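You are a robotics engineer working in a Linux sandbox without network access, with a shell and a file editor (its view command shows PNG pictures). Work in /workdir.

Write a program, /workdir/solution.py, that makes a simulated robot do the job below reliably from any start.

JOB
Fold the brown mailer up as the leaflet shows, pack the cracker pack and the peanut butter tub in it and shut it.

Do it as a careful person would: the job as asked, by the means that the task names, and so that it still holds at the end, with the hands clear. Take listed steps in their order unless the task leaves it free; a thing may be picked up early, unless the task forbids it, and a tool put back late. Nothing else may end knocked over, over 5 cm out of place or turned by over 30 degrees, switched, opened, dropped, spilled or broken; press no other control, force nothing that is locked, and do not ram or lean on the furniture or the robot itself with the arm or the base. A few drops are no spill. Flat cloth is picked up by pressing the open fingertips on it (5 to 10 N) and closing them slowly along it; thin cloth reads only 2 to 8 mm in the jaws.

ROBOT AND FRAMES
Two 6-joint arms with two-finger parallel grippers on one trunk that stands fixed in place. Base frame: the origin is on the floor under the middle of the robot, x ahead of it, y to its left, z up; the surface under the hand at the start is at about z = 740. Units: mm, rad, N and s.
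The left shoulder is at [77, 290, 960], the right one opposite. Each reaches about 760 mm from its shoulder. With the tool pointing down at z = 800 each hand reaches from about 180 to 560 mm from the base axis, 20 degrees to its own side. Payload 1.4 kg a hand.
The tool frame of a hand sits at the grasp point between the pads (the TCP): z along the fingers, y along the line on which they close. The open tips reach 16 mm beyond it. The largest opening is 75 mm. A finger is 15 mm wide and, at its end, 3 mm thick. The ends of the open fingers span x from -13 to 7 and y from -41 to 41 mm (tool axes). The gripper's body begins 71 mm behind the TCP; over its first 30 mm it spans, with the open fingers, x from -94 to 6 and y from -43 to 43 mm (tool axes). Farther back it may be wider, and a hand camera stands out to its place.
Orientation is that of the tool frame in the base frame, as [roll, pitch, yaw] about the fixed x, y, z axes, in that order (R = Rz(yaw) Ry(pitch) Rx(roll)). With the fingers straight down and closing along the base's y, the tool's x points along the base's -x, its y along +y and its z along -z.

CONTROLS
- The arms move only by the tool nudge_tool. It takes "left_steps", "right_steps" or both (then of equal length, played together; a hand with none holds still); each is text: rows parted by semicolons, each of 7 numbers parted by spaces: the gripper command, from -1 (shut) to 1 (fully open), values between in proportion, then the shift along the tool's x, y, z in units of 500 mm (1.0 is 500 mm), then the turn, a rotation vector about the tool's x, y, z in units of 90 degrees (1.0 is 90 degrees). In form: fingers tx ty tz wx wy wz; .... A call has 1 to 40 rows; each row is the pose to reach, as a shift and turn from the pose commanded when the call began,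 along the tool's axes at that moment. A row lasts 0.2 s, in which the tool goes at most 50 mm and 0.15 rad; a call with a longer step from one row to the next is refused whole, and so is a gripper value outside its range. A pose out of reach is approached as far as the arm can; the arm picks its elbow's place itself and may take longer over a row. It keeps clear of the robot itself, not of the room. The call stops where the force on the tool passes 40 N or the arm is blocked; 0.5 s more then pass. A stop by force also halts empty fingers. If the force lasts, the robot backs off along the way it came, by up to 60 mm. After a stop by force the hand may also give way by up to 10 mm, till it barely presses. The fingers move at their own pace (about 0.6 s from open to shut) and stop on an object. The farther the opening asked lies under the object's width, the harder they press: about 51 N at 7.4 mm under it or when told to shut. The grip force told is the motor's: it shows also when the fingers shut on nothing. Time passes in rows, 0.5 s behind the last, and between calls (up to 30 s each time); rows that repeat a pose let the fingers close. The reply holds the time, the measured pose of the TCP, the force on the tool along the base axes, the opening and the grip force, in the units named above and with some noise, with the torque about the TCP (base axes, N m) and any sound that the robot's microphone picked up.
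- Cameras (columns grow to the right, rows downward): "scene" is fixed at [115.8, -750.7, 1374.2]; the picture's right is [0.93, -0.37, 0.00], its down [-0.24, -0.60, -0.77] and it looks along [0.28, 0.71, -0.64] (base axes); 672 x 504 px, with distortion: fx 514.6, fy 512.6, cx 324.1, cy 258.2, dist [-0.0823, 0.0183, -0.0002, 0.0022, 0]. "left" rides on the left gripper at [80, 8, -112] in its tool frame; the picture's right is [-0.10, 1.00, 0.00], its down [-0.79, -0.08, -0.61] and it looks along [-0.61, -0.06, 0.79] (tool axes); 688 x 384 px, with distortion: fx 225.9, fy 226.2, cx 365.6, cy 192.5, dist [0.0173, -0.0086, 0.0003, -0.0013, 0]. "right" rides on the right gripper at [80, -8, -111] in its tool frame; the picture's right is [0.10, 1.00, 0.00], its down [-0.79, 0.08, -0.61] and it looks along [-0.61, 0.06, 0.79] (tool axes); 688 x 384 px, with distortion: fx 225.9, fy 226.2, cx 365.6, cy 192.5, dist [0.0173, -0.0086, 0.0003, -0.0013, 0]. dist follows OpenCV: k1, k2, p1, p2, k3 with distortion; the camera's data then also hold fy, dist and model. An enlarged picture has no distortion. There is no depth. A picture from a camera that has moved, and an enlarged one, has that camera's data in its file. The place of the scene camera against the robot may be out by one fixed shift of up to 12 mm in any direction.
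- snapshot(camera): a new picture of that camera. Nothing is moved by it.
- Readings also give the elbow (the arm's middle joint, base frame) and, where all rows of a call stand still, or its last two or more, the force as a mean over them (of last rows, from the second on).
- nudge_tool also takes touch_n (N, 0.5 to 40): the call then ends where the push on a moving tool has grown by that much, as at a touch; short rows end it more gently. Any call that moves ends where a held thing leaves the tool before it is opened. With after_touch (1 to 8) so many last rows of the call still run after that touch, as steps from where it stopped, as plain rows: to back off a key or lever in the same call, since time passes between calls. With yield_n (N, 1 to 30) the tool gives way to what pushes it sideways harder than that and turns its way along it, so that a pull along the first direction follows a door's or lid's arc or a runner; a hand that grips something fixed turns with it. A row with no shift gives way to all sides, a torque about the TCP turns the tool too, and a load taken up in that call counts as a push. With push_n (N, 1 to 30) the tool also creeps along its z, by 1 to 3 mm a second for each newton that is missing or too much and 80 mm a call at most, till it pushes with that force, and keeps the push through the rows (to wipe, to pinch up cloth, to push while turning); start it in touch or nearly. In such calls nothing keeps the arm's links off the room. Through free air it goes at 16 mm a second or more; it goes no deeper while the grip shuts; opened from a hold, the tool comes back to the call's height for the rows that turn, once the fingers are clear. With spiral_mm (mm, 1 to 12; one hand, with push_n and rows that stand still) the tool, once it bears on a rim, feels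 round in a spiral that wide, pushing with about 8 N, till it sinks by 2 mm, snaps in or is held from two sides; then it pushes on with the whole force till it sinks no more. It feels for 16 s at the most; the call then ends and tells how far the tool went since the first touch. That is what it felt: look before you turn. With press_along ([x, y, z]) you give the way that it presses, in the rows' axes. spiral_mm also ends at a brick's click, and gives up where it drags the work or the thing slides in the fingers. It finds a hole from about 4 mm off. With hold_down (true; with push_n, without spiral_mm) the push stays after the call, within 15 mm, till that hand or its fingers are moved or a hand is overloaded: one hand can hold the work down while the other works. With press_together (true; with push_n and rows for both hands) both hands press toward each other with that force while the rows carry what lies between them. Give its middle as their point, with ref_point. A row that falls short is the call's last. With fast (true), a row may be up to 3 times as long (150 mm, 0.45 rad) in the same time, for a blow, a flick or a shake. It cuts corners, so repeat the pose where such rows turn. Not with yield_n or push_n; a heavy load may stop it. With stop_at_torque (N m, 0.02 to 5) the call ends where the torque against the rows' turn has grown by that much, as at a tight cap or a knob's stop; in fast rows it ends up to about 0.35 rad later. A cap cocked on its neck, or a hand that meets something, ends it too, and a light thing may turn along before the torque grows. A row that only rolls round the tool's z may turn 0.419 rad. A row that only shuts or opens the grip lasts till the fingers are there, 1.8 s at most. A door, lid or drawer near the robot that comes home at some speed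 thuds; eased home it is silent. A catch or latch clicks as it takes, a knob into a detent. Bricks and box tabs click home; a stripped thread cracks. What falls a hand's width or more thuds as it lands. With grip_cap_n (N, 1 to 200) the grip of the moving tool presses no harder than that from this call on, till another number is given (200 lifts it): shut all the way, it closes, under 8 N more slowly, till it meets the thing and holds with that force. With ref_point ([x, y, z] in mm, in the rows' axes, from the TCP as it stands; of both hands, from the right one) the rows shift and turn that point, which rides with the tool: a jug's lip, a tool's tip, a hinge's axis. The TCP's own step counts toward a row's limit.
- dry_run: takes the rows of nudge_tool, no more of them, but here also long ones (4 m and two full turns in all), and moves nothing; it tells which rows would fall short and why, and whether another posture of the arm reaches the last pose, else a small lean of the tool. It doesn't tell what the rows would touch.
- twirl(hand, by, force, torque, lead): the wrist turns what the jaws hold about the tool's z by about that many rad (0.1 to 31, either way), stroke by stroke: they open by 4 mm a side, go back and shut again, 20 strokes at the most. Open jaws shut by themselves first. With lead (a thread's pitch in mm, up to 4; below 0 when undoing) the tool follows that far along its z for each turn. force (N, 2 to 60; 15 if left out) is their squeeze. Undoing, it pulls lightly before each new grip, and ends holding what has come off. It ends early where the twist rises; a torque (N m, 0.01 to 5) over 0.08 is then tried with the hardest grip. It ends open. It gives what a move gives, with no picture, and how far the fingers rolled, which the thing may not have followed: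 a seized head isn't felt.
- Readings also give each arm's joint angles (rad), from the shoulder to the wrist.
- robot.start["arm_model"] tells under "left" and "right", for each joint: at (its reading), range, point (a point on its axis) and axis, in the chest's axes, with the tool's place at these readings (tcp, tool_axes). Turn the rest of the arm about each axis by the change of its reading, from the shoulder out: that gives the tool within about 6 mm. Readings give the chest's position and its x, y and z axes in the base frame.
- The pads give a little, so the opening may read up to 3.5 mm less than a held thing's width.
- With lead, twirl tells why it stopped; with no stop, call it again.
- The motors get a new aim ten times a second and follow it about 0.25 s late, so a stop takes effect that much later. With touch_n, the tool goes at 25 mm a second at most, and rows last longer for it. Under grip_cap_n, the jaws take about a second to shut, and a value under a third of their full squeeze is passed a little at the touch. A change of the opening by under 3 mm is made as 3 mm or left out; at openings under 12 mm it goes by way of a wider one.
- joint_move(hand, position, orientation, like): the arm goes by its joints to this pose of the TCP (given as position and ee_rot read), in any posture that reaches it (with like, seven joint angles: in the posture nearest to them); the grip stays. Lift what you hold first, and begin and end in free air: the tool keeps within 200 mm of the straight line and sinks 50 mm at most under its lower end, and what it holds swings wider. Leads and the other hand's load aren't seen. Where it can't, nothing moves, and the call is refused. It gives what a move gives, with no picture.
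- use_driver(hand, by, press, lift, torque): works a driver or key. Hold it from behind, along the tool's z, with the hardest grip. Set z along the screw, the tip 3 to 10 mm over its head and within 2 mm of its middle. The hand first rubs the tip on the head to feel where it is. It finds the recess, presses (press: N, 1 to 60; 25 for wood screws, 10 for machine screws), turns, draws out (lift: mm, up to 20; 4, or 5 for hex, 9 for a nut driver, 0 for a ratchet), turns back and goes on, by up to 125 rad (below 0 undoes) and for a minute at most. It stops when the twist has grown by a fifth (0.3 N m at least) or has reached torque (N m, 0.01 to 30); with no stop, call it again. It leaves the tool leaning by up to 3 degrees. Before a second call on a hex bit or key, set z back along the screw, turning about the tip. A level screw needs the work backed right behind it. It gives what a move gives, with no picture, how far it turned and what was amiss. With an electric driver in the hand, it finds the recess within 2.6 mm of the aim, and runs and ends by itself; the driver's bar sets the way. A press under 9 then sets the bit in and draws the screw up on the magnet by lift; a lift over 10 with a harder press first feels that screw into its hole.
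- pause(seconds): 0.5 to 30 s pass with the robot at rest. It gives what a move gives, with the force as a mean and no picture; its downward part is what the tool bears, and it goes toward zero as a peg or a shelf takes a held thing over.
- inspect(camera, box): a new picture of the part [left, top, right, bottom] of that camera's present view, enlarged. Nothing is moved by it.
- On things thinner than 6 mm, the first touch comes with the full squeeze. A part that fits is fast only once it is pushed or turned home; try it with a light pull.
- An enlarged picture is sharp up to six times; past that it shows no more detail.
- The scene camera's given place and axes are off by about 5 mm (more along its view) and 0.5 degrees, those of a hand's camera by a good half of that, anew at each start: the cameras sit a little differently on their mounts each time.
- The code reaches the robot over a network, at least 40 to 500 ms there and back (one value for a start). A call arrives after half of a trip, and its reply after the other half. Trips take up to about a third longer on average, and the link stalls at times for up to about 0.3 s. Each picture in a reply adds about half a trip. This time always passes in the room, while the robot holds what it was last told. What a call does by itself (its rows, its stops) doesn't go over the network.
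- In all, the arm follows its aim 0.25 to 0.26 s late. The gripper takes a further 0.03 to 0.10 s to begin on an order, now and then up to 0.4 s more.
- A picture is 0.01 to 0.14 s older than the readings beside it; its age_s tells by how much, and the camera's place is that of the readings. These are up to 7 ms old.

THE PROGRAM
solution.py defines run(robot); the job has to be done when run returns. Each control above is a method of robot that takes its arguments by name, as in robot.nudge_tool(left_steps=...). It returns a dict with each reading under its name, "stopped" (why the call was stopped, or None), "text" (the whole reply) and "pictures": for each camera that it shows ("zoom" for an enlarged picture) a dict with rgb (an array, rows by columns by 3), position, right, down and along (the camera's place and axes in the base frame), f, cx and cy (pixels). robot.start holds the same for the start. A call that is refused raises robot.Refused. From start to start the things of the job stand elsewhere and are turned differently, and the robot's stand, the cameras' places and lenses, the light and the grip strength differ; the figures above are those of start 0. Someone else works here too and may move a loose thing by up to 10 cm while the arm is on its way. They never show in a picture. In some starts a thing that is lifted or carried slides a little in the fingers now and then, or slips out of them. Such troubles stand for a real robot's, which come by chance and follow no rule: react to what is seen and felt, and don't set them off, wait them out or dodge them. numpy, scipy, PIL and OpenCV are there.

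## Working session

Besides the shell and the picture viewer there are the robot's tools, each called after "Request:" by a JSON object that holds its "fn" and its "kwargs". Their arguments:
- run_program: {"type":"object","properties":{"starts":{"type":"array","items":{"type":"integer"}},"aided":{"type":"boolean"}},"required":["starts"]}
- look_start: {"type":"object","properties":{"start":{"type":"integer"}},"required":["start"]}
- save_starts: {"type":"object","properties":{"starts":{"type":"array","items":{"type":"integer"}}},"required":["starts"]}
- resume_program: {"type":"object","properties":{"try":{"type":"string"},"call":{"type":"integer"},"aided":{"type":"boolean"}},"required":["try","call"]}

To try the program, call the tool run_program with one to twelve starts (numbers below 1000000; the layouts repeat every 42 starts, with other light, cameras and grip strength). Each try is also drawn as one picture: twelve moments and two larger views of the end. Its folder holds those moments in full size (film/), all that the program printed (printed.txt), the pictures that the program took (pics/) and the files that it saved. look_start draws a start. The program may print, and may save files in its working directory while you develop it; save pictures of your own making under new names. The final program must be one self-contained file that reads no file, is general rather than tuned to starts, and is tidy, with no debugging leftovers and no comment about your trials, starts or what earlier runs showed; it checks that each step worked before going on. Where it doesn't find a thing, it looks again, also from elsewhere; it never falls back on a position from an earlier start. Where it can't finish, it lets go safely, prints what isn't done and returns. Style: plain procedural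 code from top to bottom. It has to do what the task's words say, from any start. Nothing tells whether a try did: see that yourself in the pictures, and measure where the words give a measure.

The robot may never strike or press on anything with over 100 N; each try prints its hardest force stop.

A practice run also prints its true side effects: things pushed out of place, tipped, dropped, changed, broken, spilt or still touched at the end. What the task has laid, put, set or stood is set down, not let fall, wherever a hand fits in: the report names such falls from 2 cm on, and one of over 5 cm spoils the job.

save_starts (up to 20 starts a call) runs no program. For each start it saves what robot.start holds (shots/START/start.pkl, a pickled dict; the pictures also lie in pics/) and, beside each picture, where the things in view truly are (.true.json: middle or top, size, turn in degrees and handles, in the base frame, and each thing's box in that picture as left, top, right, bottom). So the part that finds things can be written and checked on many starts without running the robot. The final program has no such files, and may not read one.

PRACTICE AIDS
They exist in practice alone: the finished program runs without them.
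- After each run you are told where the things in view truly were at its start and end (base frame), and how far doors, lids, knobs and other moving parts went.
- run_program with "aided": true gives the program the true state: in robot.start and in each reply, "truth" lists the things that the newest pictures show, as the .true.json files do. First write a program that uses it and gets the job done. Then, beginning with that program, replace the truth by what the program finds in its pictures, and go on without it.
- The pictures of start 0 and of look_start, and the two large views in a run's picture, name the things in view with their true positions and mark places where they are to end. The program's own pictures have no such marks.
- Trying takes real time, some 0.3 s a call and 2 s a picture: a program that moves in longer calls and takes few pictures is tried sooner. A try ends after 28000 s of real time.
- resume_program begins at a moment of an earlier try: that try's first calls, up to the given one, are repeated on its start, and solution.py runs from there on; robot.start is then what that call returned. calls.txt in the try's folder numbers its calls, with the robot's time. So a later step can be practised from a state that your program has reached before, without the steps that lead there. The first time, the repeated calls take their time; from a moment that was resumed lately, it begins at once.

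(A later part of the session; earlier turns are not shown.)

Request:
{"fn": "run_program", "kwargs": {"starts": [168,171,173,174,175,176,181,182,184,185,186,187], "aided": true}}

```text
start 168: the program ran to its end; ended at 815 s after 410 calls; force stops 0; side effects: none; picture: runs/112_start168/film.png
truly, at the start (base frame, mm): brown mailer middle [274.0, -44.0, 741.0], turned -91.0 degrees; cracker pack middle [374.0, -379.0, 749.0], turned 118.0 degrees; brown mailer inside top [278.0, -44.0, 743.0], turned -91.0 degrees; peanut butter tub middle [359.0, 306.0, 752.0], turned -111.0 degrees; brown mailer right back ear middle [371.0, -181.0, 741.0], turned to 0.0 degrees (shut 90.0, open 0.0); brown mailer right wall top middle [270.0, -224.0, 741.0], turned to 0.0 degrees (shut 90.0, open 0.0); brown mailer right inner wall middle [270.0, -262.0, 741.0], turned to 0.0 degrees (shut 90.0, open 0.0); brown mailer right outer wall middle [271.0, -187.0, 741.0], turned to 0.0 degrees (shut 90.0, open 0.0); brown mailer right lid wing middle [473.0, -171.0, 741.0], turned to 0.0 degrees (shut 90.0, open 0.0); brown mailer left outer wall middle [277.0, 99.0, 741.0], turned to 0.0 degrees (shut 90.0, open 0.0); brown mailer right front ear middle [172.0, -177.0, 741.0], turned to -0.0 degrees (shut 90.0, open 0.0); brown mailer left wall top middle [278.0, 137.0, 741.0], turned to 0.0 degrees (shut 90.0, open 0.0); brown mailer back wall middle [375.0, -46.0, 741.0], turned to -0.0 degrees (shut 90.0, open 0.0); brown mailer left front ear middle [177.0, 93.0, 741.0], turned to -0.0 degrees (shut 90.0, open 0.0); brown mailer left inner wall middle [278.0, 175.0, 741.0], turned to 0.0 degrees (shut 90.0, open 0.0); brown mailer left back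 ear middle [376.0, 89.0, 741.0], turned to 0.0 degrees (shut 90.0, open 0.0)
truly, at the end (base frame, mm): brown mailer left wall top middle [383.0, 109.0, 811.0], turned to 89.4 degrees (shut 90.0, open 0.0); brown mailer right wall top middle [381.0, -101.0, 810.0], turned to 91.6 degrees (shut 90.0, open 0.0); brown mailer left outer wall middle [384.0, 113.0, 776.0], turned to 89.6 degrees (shut 90.0, open 0.0); brown mailer right outer wall middle [381.0, -104.0, 776.0], turned to 89.6 degrees (shut 90.0, open 0.0); brown mailer left inner wall middle [383.0, 105.0, 777.0], turned to 90.0 degrees (shut 90.0, open 0.0); brown mailer left lid wing middle [384.0, 100.0, 782.0], turned to 93.0 degrees (shut 90.0, open 0.0); brown mailer right inner wall middle [381.0, -97.0, 776.0], turned to 87.8 degrees (shut 90.0, open 0.0); brown mailer lid middle [383.0, 4.0, 808.0], turned to 90.9 degrees (shut 90.0, open 0.0); brown mailer front wall middle [316.0, 5.0, 776.0], turned to 89.2 degrees (shut 90.0, open 0.0); brown mailer tuck flap middle [319.0, 5.0, 775.0], turned to 88.7 degrees (shut 90.0, open 0.0); brown mailer back wall middle [448.0, 3.0, 776.0], turned to 91.1 degrees (shut 90.0, open 0.0); orange t-shirt middle [315.0, -728.0, 768.0], its own corners (two of the hem, then the upper outer ends) [[317.0, -684.0, 742.0], [305.0, -754.0, 741.0], [381.0, -705.0, 751.0], [345.0, -654.0, 741.0]], the middle of its top edge [349.0, -672.0, 754.0], 19% lying open
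truly, parts that move: brown mailer right back ear turns from 90 (shut) to 0 (open) degrees: 0 at the start, 0 to 138.7 on the way, 89.6 at the end; brown mailer right wall top turns from 90 (shut) to 0 (open) degrees: 0 at the start, 0 to 98.5 on the way, 91.6 at the end; brown mailer right inner wall turns from 90 (shut) to 0 (open) degrees: 0 at the start, -0.1 to 99.8 on the way, 87.8 at the end; brown mailer right outer wall turns from 90 (shut) to 0 (open) degrees: 0 at the start, 0 to 90.4 on the way, 89.6 at the end; brown mailer right lid wing turns from 90 (shut) to 0 (open) degrees: 0 at the start, 0 to 153.1 on the way, 89.2 at the end; brown mailer left outer wall turns from 90 (shut) to 0 (open) degrees: 0 at the start, 0 to 90.4 on the way, 89.6 at the end; brown mailer right front ear turns from 90 (shut) to 0 (open) degrees: -0 at the start, -41.6 to 164.8 on the way, 89.6 at the end; brown mailer left wall top turns from 90 (shut) to 0 (open) degrees: 0 at the start, 0 to 98.8 on the way, 89.4 at the end
The mailer is folded, packed and shut.

start 171: the program ran to its end; ended at 947 s after 413 calls; force stops 0; side effects: none; picture: runs/112_start171/film.png
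truly, at the start (base frame, mm): brown mailer middle [360.0, -91.0, 741.0], turned -77.0 degrees; cracker pack middle [471.0, -479.0, 749.0], turned 159.0 degrees; brown mailer inside top [364.0, -90.0, 743.0], turned -77.0 degrees; peanut butter tub middle [479.0, 244.0, 752.0], turned -102.0 degrees; brown mailer right front ear middle [293.0, -245.0, 741.0], turned to -0.0 degrees (shut 90.0, open 0.0); brown mailer right outer wall middle [392.0, -230.0, 741.0], turned to 0.0 degrees (shut 90.0, open 0.0); brown mailer right wall top middle [401.0, -267.0, 741.0], turned to 0.0 degrees (shut 90.0, open 0.0); brown mailer right inner wall middle [409.0, -303.0, 741.0], turned to 0.0 degrees (shut 90.0, open 0.0); brown mailer front wall middle [262.0, -113.0, 741.0], turned to 0.0 degrees (shut 90.0, open 0.0); brown mailer right back ear middle [487.0, -200.0, 741.0], turned to 0.0 degrees (shut 90.0, open 0.0); brown mailer back wall middle [458.0, -68.0, 741.0], turned to -0.0 degrees (shut 90.0, open 0.0); brown mailer left front ear middle [232.0, 18.0, 741.0], turned to -0.0 degrees (shut 90.0, open 0.0); brown mailer left inner wall middle [310.0, 122.0, 741.0], turned to 0.0 degrees (shut 90.0, open 0.0); brown mailer right lid wing middle [584.0, -165.0, 741.0], turned to 0.0 degrees (shut 90.0, open 0.0); brown mailer left outer wall middle [327.0, 49.0, 741.0], turned to 0.0 degrees (shut 90.0, open 0.0); brown mailer lid middle [555.0, -45.0, 741.0], turned to 0.0 degrees (shut 90.0, open 0.0)
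truly, at the end (base frame, mm): brown mailer left wall top middle [379.0, 113.0, 810.0], turned to 91.6 degrees (shut 90.0, open 0.0); brown mailer right wall top middle [377.0, -97.0, 810.0], turned to 91.2 degrees (shut 90.0, open 0.0); brown mailer left outer wall middle [379.0, 116.0, 776.0], turned to 89.6 degrees (shut 90.0, open 0.0); brown mailer left inner wall middle [379.0, 109.0, 776.0], turned to 87.8 degrees (shut 90.0, open 0.0); brown mailer left lid wing middle [379.0, 103.0, 782.0], turned to 94.0 degrees (shut 90.0, open 0.0); brown mailer right outer wall middle [377.0, -101.0, 776.0], turned to 89.6 degrees (shut 90.0, open 0.0); brown mailer right inner wall middle [377.0, -94.0, 776.0], turned to 88.2 degrees (shut 90.0, open 0.0); brown mailer lid middle [378.0, 8.0, 808.0], turned to 90.9 degrees (shut 90.0, open 0.0); brown mailer front wall middle [311.0, 8.0, 776.0], turned to 89.2 degrees (shut 90.0, open 0.0); brown mailer tuck flap middle [314.0, 8.0, 775.0], turned to 88.7 degrees (shut 90.0, open 0.0); brown mailer back wall middle [444.0, 7.0, 776.0], turned to 91.1 degrees (shut 90.0, open 0.0)
truly, parts that move: brown mailer right front ear turns from 90 (shut) to 0 (open) degrees: -0 at the start, -41.6 to 160.7 on the way, 89.6 at the end; brown mailer right outer wall turns from 90 (shut) to 0 (open) degrees: 0 at the start, 0 to 90.4 on the way, 89.6 at the end; brown mailer right wall top turns from 90 (shut) to 0 (open) degrees: 0 at the start, 0 to 100 on the way, 91.2 at the end; brown mailer right inner wall turns from 90 (shut) to 0 (open) degrees: 0 at the start, -0.1 to 106.5 on the way, 88.2 at the end; brown mailer front wall turns from 90 (shut) to 0 (open) degrees: 0 at the start, 0 to 149.4 on the way, 89.2 at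 the end; brown mailer right back ear turns from 90 (shut) to 0 (open) degrees: 0 at the start, 0 to 165.4 on the way, 89.6 at the end; brown mailer back wall turns from 90 (shut) to 0 (open) degrees: -0 at the start, -0 to 91.1 on the way, 91.1 at the end; brown mailer left front ear turns from 90 (shut) to 0 (open) degrees: -0 at the start, -41.6 to 168.3 on the way, 89.6 at the end
The mailer is folded, packed and shut.

start 173: the program ran to its end; ended at 875 s after 446 calls; force stops 0; side effects: none; picture: runs/112_start173/film.png
truly, at the start (base frame, mm): brown mailer middle [361.0, 54.0, 741.0], turned -76.0 degrees; cracker pack middle [479.0, -313.0, 749.0], turned -153.0 degrees; brown mailer inside top [365.0, 55.0, 743.0], turned -76.0 degrees; peanut butter tub middle [466.0, 395.0, 752.0], turned -111.0 degrees; brown mailer left outer wall middle [327.0, 193.0, 741.0], turned to 0.0 degrees (shut 90.0, open 0.0); brown mailer right front ear middle [296.0, -101.0, 741.0], turned to -0.0 degrees (shut 90.0, open 0.0); brown mailer left wall top middle [318.0, 230.0, 741.0], turned to 0.0 degrees (shut 90.0, open 0.0); brown mailer right outer wall middle [395.0, -85.0, 741.0], turned to 0.0 degrees (shut 90.0, open 0.0); brown mailer left back ear middle [426.0, 209.0, 741.0], turned to 0.0 degrees (shut 90.0, open 0.0); brown mailer right wall top middle [404.0, -121.0, 741.0], turned to 0.0 degrees (shut 90.0, open 0.0); brown mailer left inner wall middle [309.0, 266.0, 741.0], turned to 0.0 degrees (shut 90.0, open 0.0); brown mailer right inner wall middle [413.0, -158.0, 741.0], turned to 0.0 degrees (shut 90.0, open 0.0); brown mailer left front ear middle [232.0, 162.0, 741.0], turned to -0.0 degrees (shut 90.0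, open 0.0); brown mailer front wall middle [263.0, 30.0, 741.0], turned to 0.0 degrees (shut 90.0, open 0.0); brown mailer back wall middle [459.0, 78.0, 741.0], turned to -0.0 degrees (shut 90.0, open 0.0); brown mailer right back ear middle [490.0, -53.0, 741.0], turned to 0.0 degrees (shut 90.0, open 0.0)
truly, at the end (base frame, mm): brown mailer middle [391.0, 8.0, 741.0], turned -90.0 degrees; brown mailer left wall top middle [392.0, 113.0, 811.0], turned to 85.3 degrees (shut 90.0, open 0.0); brown mailer right wall top middle [391.0, -97.0, 810.0], turned to 90.6 degrees (shut 90.0, open 0.0); brown mailer left outer wall middle [392.0, 116.0, 776.0], turned to 89.6 degrees (shut 90.0, open 0.0); brown mailer right outer wall middle [391.0, -101.0, 776.0], turned to 89.6 degrees (shut 90.0, open 0.0); brown mailer left inner wall middle [392.0, 109.0, 777.0], turned to 94.1 degrees (shut 90.0, open 0.0); brown mailer left lid wing middle [392.0, 105.0, 782.0], turned to 89.2 degrees (shut 90.0, open 0.0); brown mailer right inner wall middle [391.0, -94.0, 776.0], turned to 88.8 degrees (shut 90.0, open 0.0); brown mailer lid middle [392.0, 8.0, 808.0], turned to 90.9 degrees (shut 90.0, open 0.0); brown mailer front wall middle [324.0, 8.0, 776.0], turned to 89.2 degrees (shut 90.0, open 0.0); brown mailer tuck flap middle [327.0, 8.0, 775.0], turned to 88.7 degrees (shut 90.0, open 0.0); brown mailer back wall middle [457.0, 8.0, 776.0], turned to 91.1 degrees (shut 90.0, open 0.0); orange t-shirt middle [365.0, -678.0, 768.0], its own corners (two of the hem, then the upper outer ends) [[367.0, -634.0, 742.0], [355.0, -704.0, 741.0], [431.0, -655.0, 751.0], [395.0, -604.0, 741.0]], the middle of its top edge [399.0, -622.0, 754.0], 19% lying open
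truly, parts that move: brown mailer left outer wall turns from 90 (shut) to 0 (open) degrees: 0 at the start, 0 to 90.4 on the way, 89.6 at the end; brown mailer right front ear turns from 90 (shut) to 0 (open) degrees: -0 at the start, -41 to 162.5 on the way, 89.6 at the end; brown mailer left wall top turns from 90 (shut) to 0 (open) degrees: 0 at the start, 0 to 98.5 on the way, 85.3 at the end; brown mailer right outer wall turns from 90 (shut) to 0 (open) degrees: 0 at the start, 0 to 90.4 on the way, 89.6 at the end; brown mailer left back ear turns from 90 (shut) to 0 (open) degrees: 0 at the start, 0 to 151.6 on the way, 89.6 at the end; brown mailer right wall top turns from 90 (shut) to 0 (open) degrees: 0 at the start, 0 to 98.5 on the way, 90.6 at the end; brown mailer left inner wall turns from 90 (shut) to 0 (open) degrees: 0 at the start, -0.1 to 111.5 on the way, 94.1 at the end; brown mailer right inner wall turns from 90 (shut) to 0 (open) degrees: 0 at the start, -0.1 to 99.2 on the way, 88.8 at the end
The mailer is folded, packed and shut.

start 174: the program ran to its end; ended at 867 s after 374 calls; force stops 0; side effects: none; picture: runs/112_start174/film.png
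truly, at the start (base frame, mm): brown mailer middle [390.0, 78.0, 741.0], turned -99.0 degrees; cracker pack middle [444.0, -242.0, 749.0], turned -5.0 degrees; brown mailer inside top [394.0, 77.0, 743.0], turned -99.0 degrees; peanut butter tub middle [437.0, 383.0, 752.0], turned -126.0 degrees; brown mailer left front ear middle [312.0, 226.0, 741.0], turned to -0.0 degrees (shut 90.0, open 0.0); brown mailer left outer wall middle [412.0, 219.0, 741.0], turned to 0.0 degrees (shut 90.0, open 0.0); brown mailer left wall top middle [417.0, 257.0, 741.0], turned to 0.0 degrees (shut 90.0, open 0.0); brown mailer right front ear middle [272.0, -41.0, 741.0], turned to -0.0 degrees (shut 90.0, open 0.0); brown mailer front wall middle [291.0, 93.0, 741.0], turned to 0.0 degrees (shut 90.0, open 0.0); brown mailer left inner wall middle [423.0, 294.0, 741.0], turned to 0.0 degrees (shut 90.0, open 0.0); brown mailer right wall top middle [363.0, -101.0, 741.0], turned to 0.0 degrees (shut 90.0, open 0.0); brown mailer right outer wall middle [369.0, -63.0, 741.0], turned to 0.0 degrees (shut 90.0, open 0.0); brown mailer right inner wall middle [358.0, -138.0, 741.0], turned to 0.0 degrees (shut 90.0, open 0.0); brown mailer left back ear middle [509.0, 196.0, 741.0], turned to 0.0 degrees (shut 90.0, open 0.0); brown mailer back wall middle [490.0, 63.0, 741.0], turned to -0.0 degrees (shut 90.0, open 0.0); brown mailer right back ear middle [469.0, -70.0, 741.0], turned to 0.0 degrees (shut 90.0, open 0.0)
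truly, at the end (base frame, mm): brown mailer middle [365.0, -6.0, 741.0], turned -89.0 degrees; brown mailer right wall top middle [366.0, -111.0, 811.0], turned to 89.3 degrees (shut 90.0, open 0.0); brown mailer right outer wall middle [366.0, -114.0, 776.0], turned to 89.6 degrees (shut 90.0, open 0.0); brown mailer left wall top middle [364.0, 99.0, 811.0], turned to 89.1 degrees (shut 90.0, open 0.0); brown mailer right inner wall middle [366.0, -107.0, 777.0], turned to 90.1 degrees (shut 90.0, open 0.0); brown mailer left outer wall middle [364.0, 103.0, 776.0], turned to 89.6 degrees (shut 90.0, open 0.0); brown mailer left inner wall middle [364.0, 95.0, 777.0], turned to 90.3 degrees (shut 90.0, open 0.0); brown mailer left lid wing middle [364.0, 91.0, 782.0], turned to 89.2 degrees (shut 90.0, open 0.0); brown mailer lid middle [365.0, -6.0, 808.0], turned to 90.9 degrees (shut 90.0, open 0.0); orange t-shirt middle [365.0, -628.0, 768.0], its own corners (two of the hem, then the upper outer ends) [[367.0, -584.0, 742.0], [355.0, -654.0, 741.0], [431.0, -605.0, 751.0], [395.0, -554.0, 741.0]], the middle of its top edge [399.0, -572.0, 754.0], 19% lying open; brown mailer front wall middle [298.0, -7.0, 776.0], turned to 89.2 degrees (shut 90.0, open 0.0); brown mailer tuck flap middle [301.0, -7.0, 775.0], turned to 88.7 degrees (shut 90.0, open 0.0); brown mailer back wall middle [431.0, -5.0, 776.0], turned to 91.1 degrees (shut 90.0, open 0.0)
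truly, parts that move: brown mailer left front ear turns from 90 (shut) to 0 (open) degrees: -0 at the start, -41.9 to 163 on the way, 89.6 at the end; brown mailer left outer wall turns from 90 (shut) to 0 (open) degrees: 0 at the start, 0 to 90.4 on the way, 89.6 at the end; brown mailer left wall top turns from 90 (shut) to 0 (open) degrees: 0 at the start, 0 to 98.4 on the way, 89.1 at the end; brown mailer right front ear turns from 90 (shut) to 0 (open) degrees: -0 at the start, -41.9 to 166.2 on the way, 89.6 at the end; brown mailer front wall turns from 90 (shut) to 0 (open) degrees: 0 at the start, 0 to 150.3 on the way, 89.2 at the end; brown mailer left inner wall turns from 90 (shut) to 0 (open) degrees: 0 at the start, -0.1 to 110.3 on the way, 90.3 at the end; brown mailer right wall top turns from 90 (shut) to 0 (open) degrees: 0 at the start, 0 to 97.9 on the way, 89.3 at the end; brown mailer right outer wall turns from 90 (shut) to 0 (open) degrees: 0 at the start, 0 to 90.4 on the way, 89.6 at the end
The mailer is folded, packed and shut.

start 175: the program ran to its end; ended at 897 s after 405 calls; force stops 0; side effects: none; picture: runs/112_start175/film.png
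truly, at the start (base frame, mm): brown mailer middle [313.0, 48.0, 741.0], turned -69.0 degrees; cracker pack middle [407.0, -247.0, 749.0], turned 20.0 degrees; brown mailer inside top [317.0, 50.0, 743.0], turned -69.0 degrees; peanut butter tub middle [392.0, 415.0, 752.0], turned -124.0 degrees; brown mailer right outer wall middle [364.0, -85.0, 741.0], turned to 0.0 degrees (shut 90.0, open 0.0); brown mailer right front ear middle [268.0, -113.0, 741.0], turned to -0.0 degrees (shut 90.0, open 0.0); brown mailer right wall top middle [377.0, -120.0, 741.0], turned to 0.0 degrees (shut 90.0, open 0.0); brown mailer right inner wall middle [391.0, -155.0, 741.0], turned to 0.0 degrees (shut 90.0, open 0.0); brown mailer right back ear middle [454.0, -42.0, 741.0], turned to 0.0 degrees (shut 90.0, open 0.0); brown mailer front wall middle [219.0, 12.0, 741.0], turned to 0.0 degrees (shut 90.0, open 0.0); brown mailer left outer wall middle [262.0, 182.0, 741.0], turned to 0.0 degrees (shut 90.0, open 0.0); brown mailer left wall top middle [248.0, 217.0, 741.0], turned to 0.0 degrees (shut 90.0, open 0.0); brown mailer back wall middle [407.0, 85.0, 741.0], turned to -0.0 degrees (shut 90.0, open 0.0); brown mailer left back ear middle [358.0, 210.0, 741.0], turned to 0.0 degrees (shut 90.0, open 0.0); brown mailer left inner wall middle [235.0, 252.0, 741.0], turned to 0.0 degrees (shut 90.0, open 0.0); brown mailer left front ear middle [171.0, 139.0, 741.0], turned to -0.0 degrees (shut 90.0, open 0.0)
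truly, at the end (base frame, mm): brown mailer right wall top middle [368.0, -103.0, 811.0], turned to 89.2 degrees (shut 90.0, open 0.0); brown mailer left wall top middle [378.0, 107.0, 811.0], turned to 89.5 degrees (shut 90.0, open 0.0); brown mailer right outer wall middle [367.0, -106.0, 776.0], turned to 89.6 degrees (shut 90.0, open 0.0); brown mailer left outer wall middle [378.0, 110.0, 776.0], turned to 89.6 degrees (shut 90.0, open 0.0); brown mailer right inner wall middle [368.0, -99.0, 777.0], turned to 90.2 degrees (shut 90.0, open 0.0); brown mailer left inner wall middle [377.0, 103.0, 777.0], turned to 89.9 degrees (shut 90.0, open 0.0); brown mailer left lid wing middle [377.0, 99.0, 782.0], turned to 90.3 degrees (shut 90.0, open 0.0); orange t-shirt middle [315.0, -628.0, 768.0], its own corners (two of the hem, then the upper outer ends) [[317.0, -584.0, 742.0], [305.0, -654.0, 741.0], [381.0, -605.0, 751.0], [345.0, -554.0, 741.0]], the middle of its top edge [349.0, -572.0, 754.0], 19% lying open; brown mailer lid middle [373.0, 2.0, 808.0], turned to 90.9 degrees (shut 90.0, open 0.0); brown mailer front wall middle [306.0, 5.0, 776.0], turned to 89.2 degrees (shut 90.0, open 0.0); brown mailer tuck flap middle [309.0, 5.0, 775.0], turned to 88.7 degrees (shut 90.0, open 0.0); brown mailer back wall middle [438.0, -1.0, 776.0], turned to 91.1 degrees (shut 90.0, open 0.0)
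truly, parts that move: brown mailer right outer wall turns from 90 (shut) to 0 (open) degrees: 0 at the start, 0 to 90.4 on the way, 89.6 at the end; brown mailer right front ear turns from 90 (shut) to 0 (open) degrees: -0 at the start, -41.4 to 168.8 on the way, 89.6 at the end; brown mailer right wall top turns from 90 (shut) to 0 (open) degrees: 0 at the start, 0 to 98.6 on the way, 89.2 at the end; brown mailer right inner wall turns from 90 (shut) to 0 (open) degrees: 0 at the start, -0.1 to 104.7 on the way, 90.2 at the end; brown mailer right back ear turns from 90 (shut) to 0 (open) degrees: 0 at the start, 0 to 136.2 on the way, 89.6 at the end; brown mailer front wall turns from 90 (shut) to 0 (open) degrees: 0 at the start, 0 to 149.5 on the way, 89.2 at the end; brown mailer left outer wall turns from 90 (shut) to 0 (open) degrees: 0 at the start, 0 to 90.4 on the way, 89.6 at the end; brown mailer left wall top turns from 90 (shut) to 0 (open) degrees: 0 at the start, 0 to 98.5 on the way, 89.5 at the end
The mailer is folded, packed and shut.

start 176: the program ran to its end; ended at 852 s after 401 calls; force stops 0; side effects: none; picture: runs/112_start176/film.png
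truly, at the start (base frame, mm): brown mailer middle [440.0, -165.0, 741.0], turned -127.0 degrees; cracker pack middle [516.0, -529.0, 749.0], turned -79.0 degrees; brown mailer inside top [443.0, -167.0, 743.0], turned -127.0 degrees; peanut butter tub middle [531.0, 210.0, 752.0], turned -53.0 degrees; brown mailer right inner wall middle [308.0, -338.0, 741.0], turned to 0.0 degrees (shut 90.0, open 0.0); brown mailer right wall top middle [331.0, -308.0, 741.0], turned to 0.0 degrees (shut 90.0, open 0.0); brown mailer right outer wall middle [354.0, -278.0, 741.0], turned to 0.0 degrees (shut 90.0, open 0.0); brown mailer right back ear middle [438.0, -332.0, 741.0], turned to 0.0 degrees (shut 90.0, open 0.0); brown mailer right front ear middle [279.0, -212.0, 741.0], turned to -0.0 degrees (shut 90.0, open 0.0); brown mailer right lid wing middle [526.0, -384.0, 741.0], turned to 0.0 degrees (shut 90.0, open 0.0)
truly, at the end (base frame, mm): brown mailer right wall top middle [385.0, -127.0, 811.0], turned to 86.2 degrees (shut 90.0, open 0.0); brown mailer right outer wall middle [385.0, -131.0, 776.0], turned to 89.6 degrees (shut 90.0, open 0.0); brown mailer left wall top middle [392.0, 83.0, 811.0], turned to 88.5 degrees (shut 90.0, open 0.0); brown mailer right inner wall middle [385.0, -124.0, 777.0], turned to 93.2 degrees (shut 90.0, open 0.0); brown mailer left outer wall middle [392.0, 86.0, 776.0], turned to 89.6 degrees (shut 90.0, open 0.0); brown mailer left inner wall middle [392.0, 79.0, 777.0], turned to 90.9 degrees (shut 90.0, open 0.0); brown mailer left lid wing middle [392.0, 73.0, 782.0], turned to 93.3 degrees (shut 90.0, open 0.0); brown mailer lid middle [389.0, -22.0, 808.0], turned to 90.9 degrees (shut 90.0, open 0.0);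 brown mailer front wall middle [322.0, -20.0, 776.0], turned to 89.2 degrees (shut 90.0, open 0.0); brown mailer tuck flap middle [325.0, -20.0, 775.0], turned to 88.7 degrees (shut 90.0, open 0.0); brown mailer back wall middle [454.0, -24.0, 776.0], turned to 91.1 degrees (shut 90.0, open 0.0)
truly, parts that move: brown mailer right inner wall turns from 90 (shut) to 0 (open) degrees: 0 at the start, -0.2 to 110.7 on the way, 93.2 at the end; brown mailer right wall top turns from 90 (shut) to 0 (open) degrees: 0 at the start, 0 to 98.3 on the way, 86.2 at the end; brown mailer right outer wall turns from 90 (shut) to 0 (open) degrees: 0 at the start, 0 to 90.4 on the way, 89.6 at the end; brown mailer right back ear turns from 90 (shut) to 0 (open) degrees: 0 at the start, -0.1 to 169.8 on the way, 89.6 at the end; brown mailer right front ear turns from 90 (shut) to 0 (open) degrees: -0 at the start, -41.5 to 158.5 on the way, 89.6 at the end; brown mailer right lid wing turns from 90 (shut) to 0 (open) degrees: 0 at the start, -0.2 to 160.9 on the way, 89.5 at the end; brown mailer front wall turns from 90 (shut) to 0 (open) degrees: 0 at the start, 0 to 149.6 on the way, 89.2 at the end; brown mailer left front ear turns from 90 (shut) to 0 (open) degrees: -0 at the start, -41.5 to 168.6 on the way, 89.6 at the end
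The mailer is folded, packed and shut.

start 181: the program ran to its end; ended at 790 s after 383 calls; force stops 0; side effects: none; picture: runs/112_start181/film.png
truly, at the start (base frame, mm): brown mailer middle [415.0, 16.0, 741.0], turned -72.0 degrees; cracker pack middle [529.0, -336.0, 749.0], turned 128.0 degrees; brown mailer inside top [419.0, 18.0, 743.0], turned -72.0 degrees; peanut butter tub middle [468.0, 410.0, 752.0], turned -61.0 degrees; brown mailer right front ear middle [361.0, -143.0, 741.0], turned to -0.0 degrees (shut 90.0, open 0.0); brown mailer front wall middle [319.0, -14.0, 741.0], turned to 0.0 degrees (shut 90.0, open 0.0); brown mailer left front ear middle [279.0, 115.0, 741.0], turned to -0.0 degrees (shut 90.0, open 0.0); brown mailer right outer wall middle [458.0, -120.0, 741.0], turned to 0.0 degrees (shut 90.0, open 0.0); brown mailer left wall top middle [360.0, 189.0, 741.0], turned to 0.0 degrees (shut 90.0, open 0.0); brown mailer left outer wall middle [372.0, 153.0, 741.0], turned to 0.0 degrees (shut 90.0, open 0.0); brown mailer right wall top middle [470.0, -156.0, 741.0], turned to 0.0 degrees (shut 90.0, open 0.0); brown mailer left inner wall middle [349.0, 224.0, 741.0], turned to 0.0 degrees (shut 90.0, open 0.0); brown mailer right inner wall middle [481.0, -192.0, 741.0], turned to 0.0 degrees (shut 90.0, open 0.0); brown mailer left back ear middle [469.0, 175.0, 741.0], turned to 0.0 degrees (shut 90.0, open 0.0); brown mailer right back ear middle [551.0, -82.0, 741.0], turned to 0.0 degrees (shut 90.0, open 0.0); brown mailer back wall middle [511.0, 47.0, 741.0], turned to -0.0 degrees (shut 90.0, open 0.0)
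truly, at the end (base frame, mm): brown mailer left wall top middle [390.0, 115.0, 811.0], turned to 87.7 degrees (shut 90.0, open 0.0); brown mailer right wall top middle [383.0, -95.0, 811.0], turned to 86.3 degrees (shut 90.0, open 0.0); brown mailer left outer wall middle [390.0, 119.0, 776.0], turned to 89.6 degrees (shut 90.0, open 0.0); brown mailer left inner wall middle [390.0, 111.0, 777.0], turned to 91.7 degrees (shut 90.0, open 0.0); brown mailer left lid wing middle [390.0, 107.0, 782.0], turned to 89.5 degrees (shut 90.0, open 0.0); brown mailer right outer wall middle [383.0, -98.0, 776.0], turned to 89.6 degrees (shut 90.0, open 0.0); brown mailer right inner wall middle [383.0, -91.0, 777.0], turned to 93.0 degrees (shut 90.0, open 0.0); brown mailer lid middle [387.0, 10.0, 808.0], turned to 90.9 degrees (shut 90.0, open 0.0); brown mailer front wall middle [320.0, 12.0, 776.0], turned to 89.2 degrees (shut 90.0, open 0.0); brown mailer tuck flap middle [323.0, 12.0, 775.0], turned to 88.7 degrees (shut 90.0, open 0.0); orange t-shirt middle [415.0, -628.0, 768.0], its own corners (two of the hem, then the upper outer ends) [[417.0, -584.0, 742.0], [405.0, -654.0, 741.0], [481.0, -605.0, 751.0], [445.0, -554.0, 741.0]], the middle of its top edge [449.0, -572.0, 754.0], 19% lying open; brown mailer back wall middle [452.0, 8.0, 776.0], turned to 91.1 degrees (shut 90.0, open 0.0)
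truly, parts that move: brown mailer right front ear turns from 90 (shut) to 0 (open) degrees: -0 at the start, -55.3 to 168.3 on the way, 89.6 at the end; brown mailer front wall turns from 90 (shut) to 0 (open) degrees: 0 at the start, 0 to 155.4 on the way, 89.2 at the end; brown mailer left front ear turns from 90 (shut) to 0 (open) degrees: -0 at the start, -55.3 to 163.1 on the way, 89.6 at the end; brown mailer right outer wall turns from 90 (shut) to 0 (open) degrees: 0 at the start, -0.1 to 90.4 on the way, 89.6 at the end; brown mailer left wall top turns from 90 (shut) to 0 (open) degrees: 0 at the start, 0 to 98.5 on the way, 87.7 at the end; brown mailer left outer wall turns from 90 (shut) to 0 (open) degrees: 0 at the start, 0 to 90.4 on the way, 89.6 at the end; brown mailer right wall top turns from 90 (shut) to 0 (open) degrees: 0 at the start, 0 to 98.5 on the way, 86.3 at the end; brown mailer left inner wall turns from 90 (shut) to 0 (open) degrees: 0 at the start, -0.1 to 109.9 on the way, 91.7 at the end
The mailer is folded, packed and shut.

start 182: the program ran to its end; ended at 908 s after 403 calls; force stops 0; side effects: none; picture: runs/112_start182/film.png
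truly, at the start (base frame, mm): brown mailer middle [380.0, -71.0, 741.0], turned -79.0 degrees; cracker pack middle [527.0, -400.0, 749.0], turned -108.0 degrees; brown mailer inside top [384.0, -70.0, 743.0], turned -79.0 degrees; peanut butter tub middle [514.0, 230.0, 752.0], turned -109.0 degrees; brown mailer left outer wall middle [352.0, 70.0, 741.0], turned to 0.0 degrees (shut 90.0, open 0.0); brown mailer left wall top middle [345.0, 107.0, 741.0], turned to 0.0 degrees (shut 90.0, open 0.0); brown mailer left inner wall middle [338.0, 143.0, 741.0], turned to 0.0 degrees (shut 90.0, open 0.0); brown mailer left front ear middle [256.0, 43.0, 741.0], turned to -0.0 degrees (shut 90.0, open 0.0); brown mailer left back ear middle [452.0, 81.0, 741.0], turned to 0.0 degrees (shut 90.0, open 0.0); brown mailer front wall middle [281.0, -90.0, 741.0], turned to 0.0 degrees (shut 90.0, open 0.0); brown mailer back wall middle [479.0, -51.0, 741.0], turned to -0.0 degrees (shut 90.0, open 0.0); brown mailer left lid wing middle [554.0, 88.0, 741.0], turned to 0.0 degrees (shut 90.0, open 0.0); orange t-shirt middle [415.0, -778.0, 768.0], its own corners (two of the hem, then the upper outer ends) [[417.0, -734.0, 742.0], [405.0, -804.0, 741.0], [481.0, -755.0, 751.0], [445.0, -704.0, 741.0]], the middle of its top edge [449.0, -722.0, 754.0], 19% lying open; brown mailer lid middle [577.0, -32.0, 741.0], turned to 0.0 degrees (shut 90.0, open 0.0); brown mailer right outer wall middle [407.0, -211.0, 741.0], turned to 0.0 degrees (shut 90.0, open 0.0); brown mailer right front ear middle [308.0, -222.0, 741.0], turned to -0.0 degrees (shut 90.0, open 0.0)
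truly, at the end (base frame, mm): brown mailer left wall top middle [403.0, 112.0, 811.0], turned to 86.0 degrees (shut 90.0, open 0.0); brown mailer right wall top middle [392.0, -99.0, 811.0], turned to 87.4 degrees (shut 90.0, open 0.0); brown mailer left outer wall middle [403.0, 115.0, 776.0], turned to 89.6 degrees (shut 90.0, open 0.0); brown mailer left inner wall middle [403.0, 108.0, 777.0], turned to 93.3 degrees (shut 90.0, open 0.0); brown mailer left lid wing middle [402.0, 101.0, 782.0], turned to 95.9 degrees (shut 90.0, open 0.0); brown mailer right outer wall middle [392.0, -102.0, 776.0], turned to 89.6 degrees (shut 90.0, open 0.0); brown mailer right inner wall middle [392.0, -95.0, 777.0], turned to 92.0 degrees (shut 90.0, open 0.0); brown mailer front wall middle [331.0, 10.0, 776.0], turned to 89.2 degrees (shut 90.0, open 0.0); brown mailer lid middle [398.0, 6.0, 808.0], turned to 90.9 degrees (shut 90.0, open 0.0); brown mailer tuck flap middle [334.0, 10.0, 775.0], turned to 88.7 degrees (shut 90.0, open 0.0); brown mailer back wall middle [463.0, 3.0, 776.0], turned to 91.1 degrees (shut 90.0, open 0.0)
truly, parts that move: brown mailer left outer wall turns from 90 (shut) to 0 (open) degrees: 0 at the start, 0 to 90.4 on the way, 89.6 at the end; brown mailer left wall top turns from 90 (shut) to 0 (open) degrees: 0 at the start, 0 to 98.8 on the way, 86 at the end; brown mailer left inner wall turns from 90 (shut) to 0 (open) degrees: 0 at the start, -0.1 to 109.8 on the way, 93.3 at the end; brown mailer left front ear turns from 90 (shut) to 0 (open) degrees: -0 at the start, -41.4 to 166.7 on the way, 89.6 at the end; brown mailer left back ear turns from 90 (shut) to 0 (open) degrees: 0 at the start, 0 to 163.8 on the way, 89.6 at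 the end; brown mailer front wall turns from 90 (shut) to 0 (open) degrees: 0 at the start, 0 to 149.5 on the way, 89.2 at the end; brown mailer back wall turns from 90 (shut) to 0 (open) degrees: -0 at the start, -0.1 to 91.1 on the way, 91.1 at the end; brown mailer left lid wing turns from 90 (shut) to 0 (open) degrees: 0 at the start, 0 to 165 on the way, 95.9 at the end
The mailer is folded, packed and shut.

start 184: the program ran to its end; ended at 970 s after 430 calls; force stops 0; side effects: none; picture: runs/112_start184/film.png
truly, at the start (base frame, mm): brown mailer middle [317.0, -63.0, 741.0], turned -121.0 degrees; cracker pack middle [428.0, -468.0, 749.0], turned 176.0 degrees; brown mailer inside top [321.0, -65.0, 743.0], turned -121.0 degrees; peanut butter tub middle [460.0, 274.0, 752.0], turned -111.0 degrees; brown mailer right back ear middle [333.0, -230.0, 741.0], turned to 0.0 degrees (shut 90.0, open 0.0); brown mailer right wall top middle [223.0, -217.0, 741.0], turned to 0.0 degrees (shut 90.0, open 0.0); brown mailer right outer wall middle [243.0, -185.0, 741.0], turned to 0.0 degrees (shut 90.0, open 0.0); brown mailer right inner wall middle [204.0, -249.0, 741.0], turned to 0.0 degrees (shut 90.0, open 0.0); brown mailer right lid wing middle [426.0, -272.0, 741.0], turned to 0.0 degrees (shut 90.0, open 0.0); brown mailer back wall middle [404.0, -115.0, 741.0], turned to -0.0 degrees (shut 90.0, open 0.0); brown mailer right front ear middle [162.0, -126.0, 741.0], turned to -0.0 degrees (shut 90.0, open 0.0); brown mailer lid middle [489.0, -167.0, 741.0], turned to 0.0 degrees (shut 90.0, open 0.0); brown mailer front wall middle [231.0, -10.0, 741.0], turned to 0.0 degrees (shut 90.0, open 0.0); brown mailer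 tuck flap middle [571.0, -216.0, 741.0], turned to -0.0 degrees (shut 90.0, open 0.0); brown mailer left back ear middle [473.0, 1.0, 741.0], turned to 0.0 degrees (shut 90.0, open 0.0); brown mailer left lid wing middle [553.0, -62.0, 741.0], turned to 0.0 degrees (shut 90.0, open 0.0)
truly, at the end (base frame, mm): brown mailer middle [370.0, -19.0, 741.0], turned -93.0 degrees; brown mailer right wall top middle [364.0, -124.0, 811.0], turned to 89.1 degrees (shut 90.0, open 0.0); brown mailer right outer wall middle [363.0, -127.0, 776.0], turned to 89.6 degrees (shut 90.0, open 0.0); brown mailer right inner wall middle [364.0, -120.0, 777.0], turned to 90.3 degrees (shut 90.0, open 0.0); brown mailer left wall top middle [376.0, 86.0, 811.0], turned to 85.3 degrees (shut 90.0, open 0.0); brown mailer left outer wall middle [376.0, 90.0, 776.0], turned to 89.6 degrees (shut 90.0, open 0.0); brown mailer left inner wall middle [376.0, 83.0, 777.0], turned to 94.0 degrees (shut 90.0, open 0.0); brown mailer left lid wing middle [376.0, 77.0, 782.0], turned to 92.0 degrees (shut 90.0, open 0.0); brown mailer lid middle [370.0, -19.0, 808.0], turned to 90.9 degrees (shut 90.0, open 0.0); brown mailer front wall middle [303.0, -15.0, 776.0], turned to 89.2 degrees (shut 90.0, open 0.0); brown mailer tuck flap middle [306.0, -15.0, 775.0], turned to 88.7 degrees (shut 90.0, open 0.0); brown mailer back wall middle [436.0, -23.0, 776.0], turned to 91.1 degrees (shut 90.0, open 0.0)
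truly, parts that move: brown mailer right back ear turns from 90 (shut) to 0 (open) degrees: 0 at the start, -0.1 to 139.4 on the way, 89.6 at the end; brown mailer right wall top turns from 90 (shut) to 0 (open) degrees: 0 at the start, 0 to 99.4 on the way, 89.1 at the end; brown mailer right outer wall turns from 90 (shut) to 0 (open) degrees: 0 at the start, 0 to 90.4 on the way, 89.6 at the end; brown mailer right inner wall turns from 90 (shut) to 0 (open) degrees: 0 at the start, -0.1 to 110.5 on the way, 90.3 at the end; brown mailer right lid wing turns from 90 (shut) to 0 (open) degrees: 0 at the start, 0 to 165.5 on the way, 91.4 at the end; brown mailer back wall turns from 90 (shut) to 0 (open) degrees: -0 at the start, -0 to 91.1 on the way, 91.1 at the end; brown mailer right front ear turns from 90 (shut) to 0 (open) degrees: -0 at the start, -41.8 to 164 on the way, 89.6 at the end; brown mailer lid turns from 90 (shut) to 0 (open) degrees: 0 at the start, -29 to 90.9 on the way, 90.9 at the end
The mailer is folded, packed and shut.

start 185: the program ran to its end; ended at 936 s after 460 calls; force stops 1, the hardest at 40 N; side effects: none; picture: runs/112_start185/film.png
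truly, at the start (base frame, mm): brown mailer middle [325.0, 25.0, 741.0], turned -79.0 degrees; cracker pack middle [478.0, -321.0, 749.0], turned 4.0 degrees; brown mailer inside top [329.0, 26.0, 743.0], turned -79.0 degrees; peanut butter tub middle [433.0, 307.0, 752.0], turned -96.0 degrees; brown mailer right outer wall middle [353.0, -115.0, 741.0], turned to 0.0 degrees (shut 90.0, open 0.0); brown mailer right wall top middle [360.0, -153.0, 741.0], turned to 0.0 degrees (shut 90.0, open 0.0); brown mailer right front ear middle [254.0, -127.0, 741.0], turned to -0.0 degrees (shut 90.0, open 0.0); brown mailer right inner wall middle [368.0, -189.0, 741.0], turned to 0.0 degrees (shut 90.0, open 0.0); brown mailer right back ear middle [449.0, -88.0, 741.0], turned to 0.0 degrees (shut 90.0, open 0.0); brown mailer front wall middle [226.0, 5.0, 741.0], turned to 0.0 degrees (shut 90.0, open 0.0); brown mailer back wall middle [424.0, 45.0, 741.0], turned to -0.0 degrees (shut 90.0, open 0.0); brown mailer right lid wing middle [547.0, -56.0, 741.0], turned to 0.0 degrees (shut 90.0, open 0.0); brown mailer left inner wall middle [282.0, 239.0, 741.0], turned to 0.0 degrees (shut 90.0, open 0.0); brown mailer lid middle [521.0, 64.0, 741.0], turned to 0.0 degrees (shut 90.0, open 0.0); brown mailer left front ear middle [200.0, 138.0, 741.0], turned to -0.0 degrees (shut 90.0, open 0.0); brown mailer left outer wall middle [297.0, 165.0, 741.0], turned to 0.0 degrees (shut 90.0, open 0.0)
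truly, at the end (base frame, mm): brown mailer right wall top middle [364.0, -112.0, 810.0], turned to 91.8 degrees (shut 90.0, open 0.0); brown mailer right outer wall middle [363.0, -116.0, 776.0], turned to 89.6 degrees (shut 90.0, open 0.0); brown mailer right inner wall middle [364.0, -109.0, 776.0], turned to 87.6 degrees (shut 90.0, open 0.0); brown mailer left wall top middle [368.0, 98.0, 811.0], turned to 89.5 degrees (shut 90.0, open 0.0); brown mailer left outer wall middle [368.0, 101.0, 776.0], turned to 89.6 degrees (shut 90.0, open 0.0); brown mailer left inner wall middle [368.0, 94.0, 777.0], turned to 89.9 degrees (shut 90.0, open 0.0); brown mailer left lid wing middle [368.0, 90.0, 782.0], turned to 90.3 degrees (shut 90.0, open 0.0); brown mailer lid middle [366.0, -7.0, 808.0], turned to 90.9 degrees (shut 90.0, open 0.0); brown mailer front wall middle [299.0, -6.0, 776.0], turned to 89.2 degrees (shut 90.0, open 0.0); brown mailer tuck flap middle [302.0, -6.0, 775.0], turned to 88.7 degrees (shut 90.0, open 0.0); brown mailer back wall middle [431.0, -9.0, 776.0], turned to 91.1 degrees (shut 90.0, open 0.0)
truly, parts that move: brown mailer right outer wall turns from 90 (shut) to 0 (open) degrees: 0 at the start, 0 to 90.4 on the way, 89.6 at the end; brown mailer right wall top turns from 90 (shut) to 0 (open) degrees: 0 at the start, 0 to 98.6 on the way, 91.8 at the end; brown mailer right front ear turns from 90 (shut) to 0 (open) degrees: -0 at the start, -41.4 to 162.5 on the way, 89.6 at the end; brown mailer right inner wall turns from 90 (shut) to 0 (open) degrees: 0 at the start, -0.2 to 99.5 on the way, 87.6 at the end; brown mailer right back ear turns from 90 (shut) to 0 (open) degrees: 0 at the start, 0 to 157.1 on the way,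 89.6 at the end; brown mailer front wall turns from 90 (shut) to 0 (open) degrees: 0 at the start, 0 to 148.8 on the way, 89.2 at the end; brown mailer back wall turns from 90 (shut) to 0 (open) degrees: -0 at the start, -0 to 91.1 on the way, 91.1 at the end; brown mailer right lid wing turns from 90 (shut) to 0 (open) degrees: 0 at the start, -0.3 to 162.1 on the way, 92.9 at the end
The mailer is folded, packed and shut.

start 186: the program ran to its end; ended at 868 s after 420 calls; force stops 0; side effects: none; picture: runs/112_start186/film.png
truly, at the start (base frame, mm): brown mailer middle [443.0, 67.0, 741.0], turned -51.0 degrees; cracker pack middle [488.0, -254.0, 749.0], turned 137.0 degrees; brown mailer inside top [446.0, 69.0, 743.0], turned -51.0 degrees; peanut butter tub middle [482.0, 360.0, 752.0], turned -60.0 degrees; brown mailer front wall middle [364.0, 3.0, 741.0], turned to 0.0 degrees (shut 90.0, open 0.0); brown mailer right front ear middle [450.0, -101.0, 741.0], turned to -0.0 degrees (shut 90.0, open 0.0); brown mailer left front ear middle [280.0, 109.0, 741.0], turned to -0.0 degrees (shut 90.0, open 0.0); brown mailer right outer wall middle [532.0, -45.0, 741.0], turned to 0.0 degrees (shut 90.0, open 0.0); brown mailer right wall top middle [556.0, -74.0, 741.0], turned to 0.0 degrees (shut 90.0, open 0.0); brown mailer right inner wall middle [580.0, -103.0, 741.0], turned to 0.0 degrees (shut 90.0, open 0.0); brown mailer left outer wall middle [353.0, 178.0, 741.0], turned to 0.0 degrees (shut 90.0, open 0.0); brown mailer back wall middle [521.0, 130.0, 741.0], turned to -0.0 degrees (shut 90.0, open 0.0); brown mailer left wall top middle [329.0, 207.0, 741.0], turned to 0.0 degrees (shut 90.0, open 0.0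); brown mailer right back ear middle [605.0, 24.0, 741.0], turned to 0.0 degrees (shut 90.0, open 0.0); brown mailer left inner wall middle [306.0, 237.0, 741.0], turned to 0.0 degrees (shut 90.0, open 0.0); brown mailer left lid wing middle [522.0, 289.0, 741.0], turned to 0.0 degrees (shut 90.0, open 0.0)
truly, at the end (base frame, mm): brown mailer left wall top middle [392.0, 113.0, 811.0], turned to 85.5 degrees (shut 90.0, open 0.0); brown mailer right wall top middle [390.0, -97.0, 810.0], turned to 90.7 degrees (shut 90.0, open 0.0); brown mailer left outer wall middle [392.0, 116.0, 776.0], turned to 89.6 degrees (shut 90.0, open 0.0); brown mailer left inner wall middle [392.0, 109.0, 777.0], turned to 93.8 degrees (shut 90.0, open 0.0); brown mailer left lid wing middle [392.0, 105.0, 782.0], turned to 89.4 degrees (shut 90.0, open 0.0); brown mailer right outer wall middle [390.0, -101.0, 776.0], turned to 89.6 degrees (shut 90.0, open 0.0); brown mailer right inner wall middle [390.0, -94.0, 776.0], turned to 88.7 degrees (shut 90.0, open 0.0); brown mailer lid middle [391.0, 8.0, 808.0], turned to 90.9 degrees (shut 90.0, open 0.0); brown mailer front wall middle [324.0, 9.0, 776.0], turned to 89.2 degrees (shut 90.0, open 0.0); brown mailer tuck flap middle [327.0, 9.0, 775.0], turned to 88.7 degrees (shut 90.0, open 0.0); brown mailer back wall middle [457.0, 7.0, 776.0], turned to 91.1 degrees (shut 90.0, open 0.0); orange t-shirt middle [415.0, -678.0, 768.0], its own corners (two of the hem, then the upper outer ends) [[417.0, -634.0, 742.0], [405.0, -704.0, 741.0], [481.0, -655.0, 751.0], [445.0, -604.0, 741.0]], the middle of its top edge [449.0, -622.0, 754.0], 19% lying open
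truly, parts that move: brown mailer front wall turns from 90 (shut) to 0 (open) degrees: 0 at the start, 0 to 149.4 on the way, 89.2 at the end; brown mailer right front ear turns from 90 (shut) to 0 (open) degrees: -0 at the start, -41.6 to 163.4 on the way, 89.6 at the end; brown mailer left front ear turns from 90 (shut) to 0 (open) degrees: -0 at the start, -41.6 to 165.2 on the way, 89.6 at the end; brown mailer right outer wall turns from 90 (shut) to 0 (open) degrees: 0 at the start, 0 to 90.4 on the way, 89.6 at the end; brown mailer right wall top turns from 90 (shut) to 0 (open) degrees: 0 at the start, 0 to 99 on the way, 90.7 at the end; brown mailer right inner wall turns from 90 (shut) to 0 (open) degrees: 0 at the start, -0.2 to 99 on the way, 88.7 at the end; brown mailer left outer wall turns from 90 (shut) to 0 (open) degrees: 0 at the start, 0 to 90.4 on the way, 89.6 at the end; brown mailer back wall turns from 90 (shut) to 0 (open) degrees: -0 at the start, -0.2 to 91.1 on the way, 91.1 at the end
The mailer is folded, packed and shut.

start 187: the program ran to its end; ended at 821 s after 407 calls; force stops 0; side effects: none; picture: runs/112_start187/film.png
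truly, at the start (base frame, mm): brown mailer middle [282.0, 46.0, 741.0], turned -85.0 degrees; cracker pack middle [388.0, -326.0, 749.0], turned 55.0 degrees; brown mailer inside top [286.0, 46.0, 743.0], turned -85.0 degrees; peanut butter tub middle [380.0, 394.0, 752.0], turned -118.0 degrees; brown mailer right outer wall middle [295.0, -97.0, 741.0], turned to 0.0 degrees (shut 90.0, open 0.0); brown mailer left back ear middle [369.0, 189.0, 741.0], turned to 0.0 degrees (shut 90.0, open 0.0); brown mailer right wall top middle [298.0, -134.0, 741.0], turned to 0.0 degrees (shut 90.0, open 0.0); brown mailer right inner wall middle [301.0, -172.0, 741.0], turned to 0.0 degrees (shut 90.0, open 0.0); brown mailer right back ear middle [393.0, -80.0, 741.0], turned to 0.0 degrees (shut 90.0, open 0.0); brown mailer left outer wall middle [269.0, 188.0, 741.0], turned to 0.0 degrees (shut 90.0, open 0.0); brown mailer left wall top middle [265.0, 226.0, 741.0], turned to 0.0 degrees (shut 90.0, open 0.0); brown mailer left lid wing middle [471.0, 186.0, 741.0], turned to 0.0 degrees (shut 90.0, open 0.0); brown mailer right front ear middle [195.0, -98.0, 741.0], turned to -0.0 degrees (shut 90.0, open 0.0); brown mailer back wall middle [382.0, 55.0, 741.0], turned to -0.0 degrees (shut 90.0, open 0.0); brown mailer left inner wall middle [262.0, 263.0, 741.0], turned to 0.0 degrees (shut 90.0, open 0.0); brown mailer lid middle [481.0, 64.0, 741.0], turned to 0.0 degrees (shut 90.0, open 0.0)
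truly, at the end (base frame, mm): brown mailer middle [371.0, 2.0, 741.0], turned -93.0 degrees; brown mailer left wall top middle [377.0, 107.0, 811.0], turned to 88.1 degrees (shut 90.0, open 0.0); brown mailer right wall top middle [365.0, -103.0, 811.0], turned to 89.3 degrees (shut 90.0, open 0.0); brown mailer left outer wall middle [378.0, 110.0, 776.0], turned to 89.6 degrees (shut 90.0, open 0.0); brown mailer right outer wall middle [365.0, -106.0, 776.0], turned to 89.6 degrees (shut 90.0, open 0.0); brown mailer left inner wall middle [377.0, 103.0, 777.0], turned to 91.3 degrees (shut 90.0, open 0.0); brown mailer left lid wing middle [377.0, 99.0, 782.0], turned to 89.6 degrees (shut 90.0, open 0.0); brown mailer right inner wall middle [365.0, -99.0, 777.0], turned to 90.1 degrees (shut 90.0, open 0.0); brown mailer lid middle [371.0, 2.0, 808.0], turned to 90.9 degrees (shut 90.0, open 0.0); brown mailer front wall middle [304.0, 6.0, 776.0], turned to 89.2 degrees (shut 90.0, open 0.0); brown mailer tuck flap middle [307.0, 6.0, 775.0], turned to 88.7 degrees (shut 90.0, open 0.0); brown mailer back wall middle [437.0, -2.0, 776.0], turned to 91.1 degrees (shut 90.0, open 0.0); orange t-shirt middle [315.0, -678.0, 768.0], its own corners (two of the hem, then the upper outer ends) [[317.0, -634.0, 742.0], [305.0, -704.0, 741.0], [381.0, -655.0, 751.0], [345.0, -604.0, 741.0]], the middle of its top edge [349.0, -622.0, 754.0], 19% lying open
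truly, parts that move: brown mailer right outer wall turns from 90 (shut) to 0 (open) degrees: 0 at the start, 0 to 90.4 on the way, 89.6 at the end; brown mailer left back ear turns from 90 (shut) to 0 (open) degrees: 0 at the start, 0 to 129.4 on the way, 89.6 at the end; brown mailer right wall top turns from 90 (shut) to 0 (open) degrees: 0 at the start, 0 to 98.7 on the way, 89.3 at the end; brown mailer right inner wall turns from 90 (shut) to 0 (open) degrees: 0 at the start, -0.1 to 110.1 on the way, 90.1 at the end; brown mailer right back ear turns from 90 (shut) to 0 (open) degrees: 0 at the start, 0 to 130.7 on the way, 89.6 at the end; brown mailer left outer wall turns from 90 (shut) to 0 (open) degrees: 0 at the start, 0 to 90.4 on the way, 89.6 at the end; brown mailer left wall top turns from 90 (shut) to 0 (open) degrees: 0 at the start, 0 to 98.6 on the way, 88.1 at the end; brown mailer left lid wing turns from 90 (shut) to 0 (open) degrees: 0 at the start, 0 to 160.8 on the way, 89.6 at the end
The mailer is folded, packed and shut.
```

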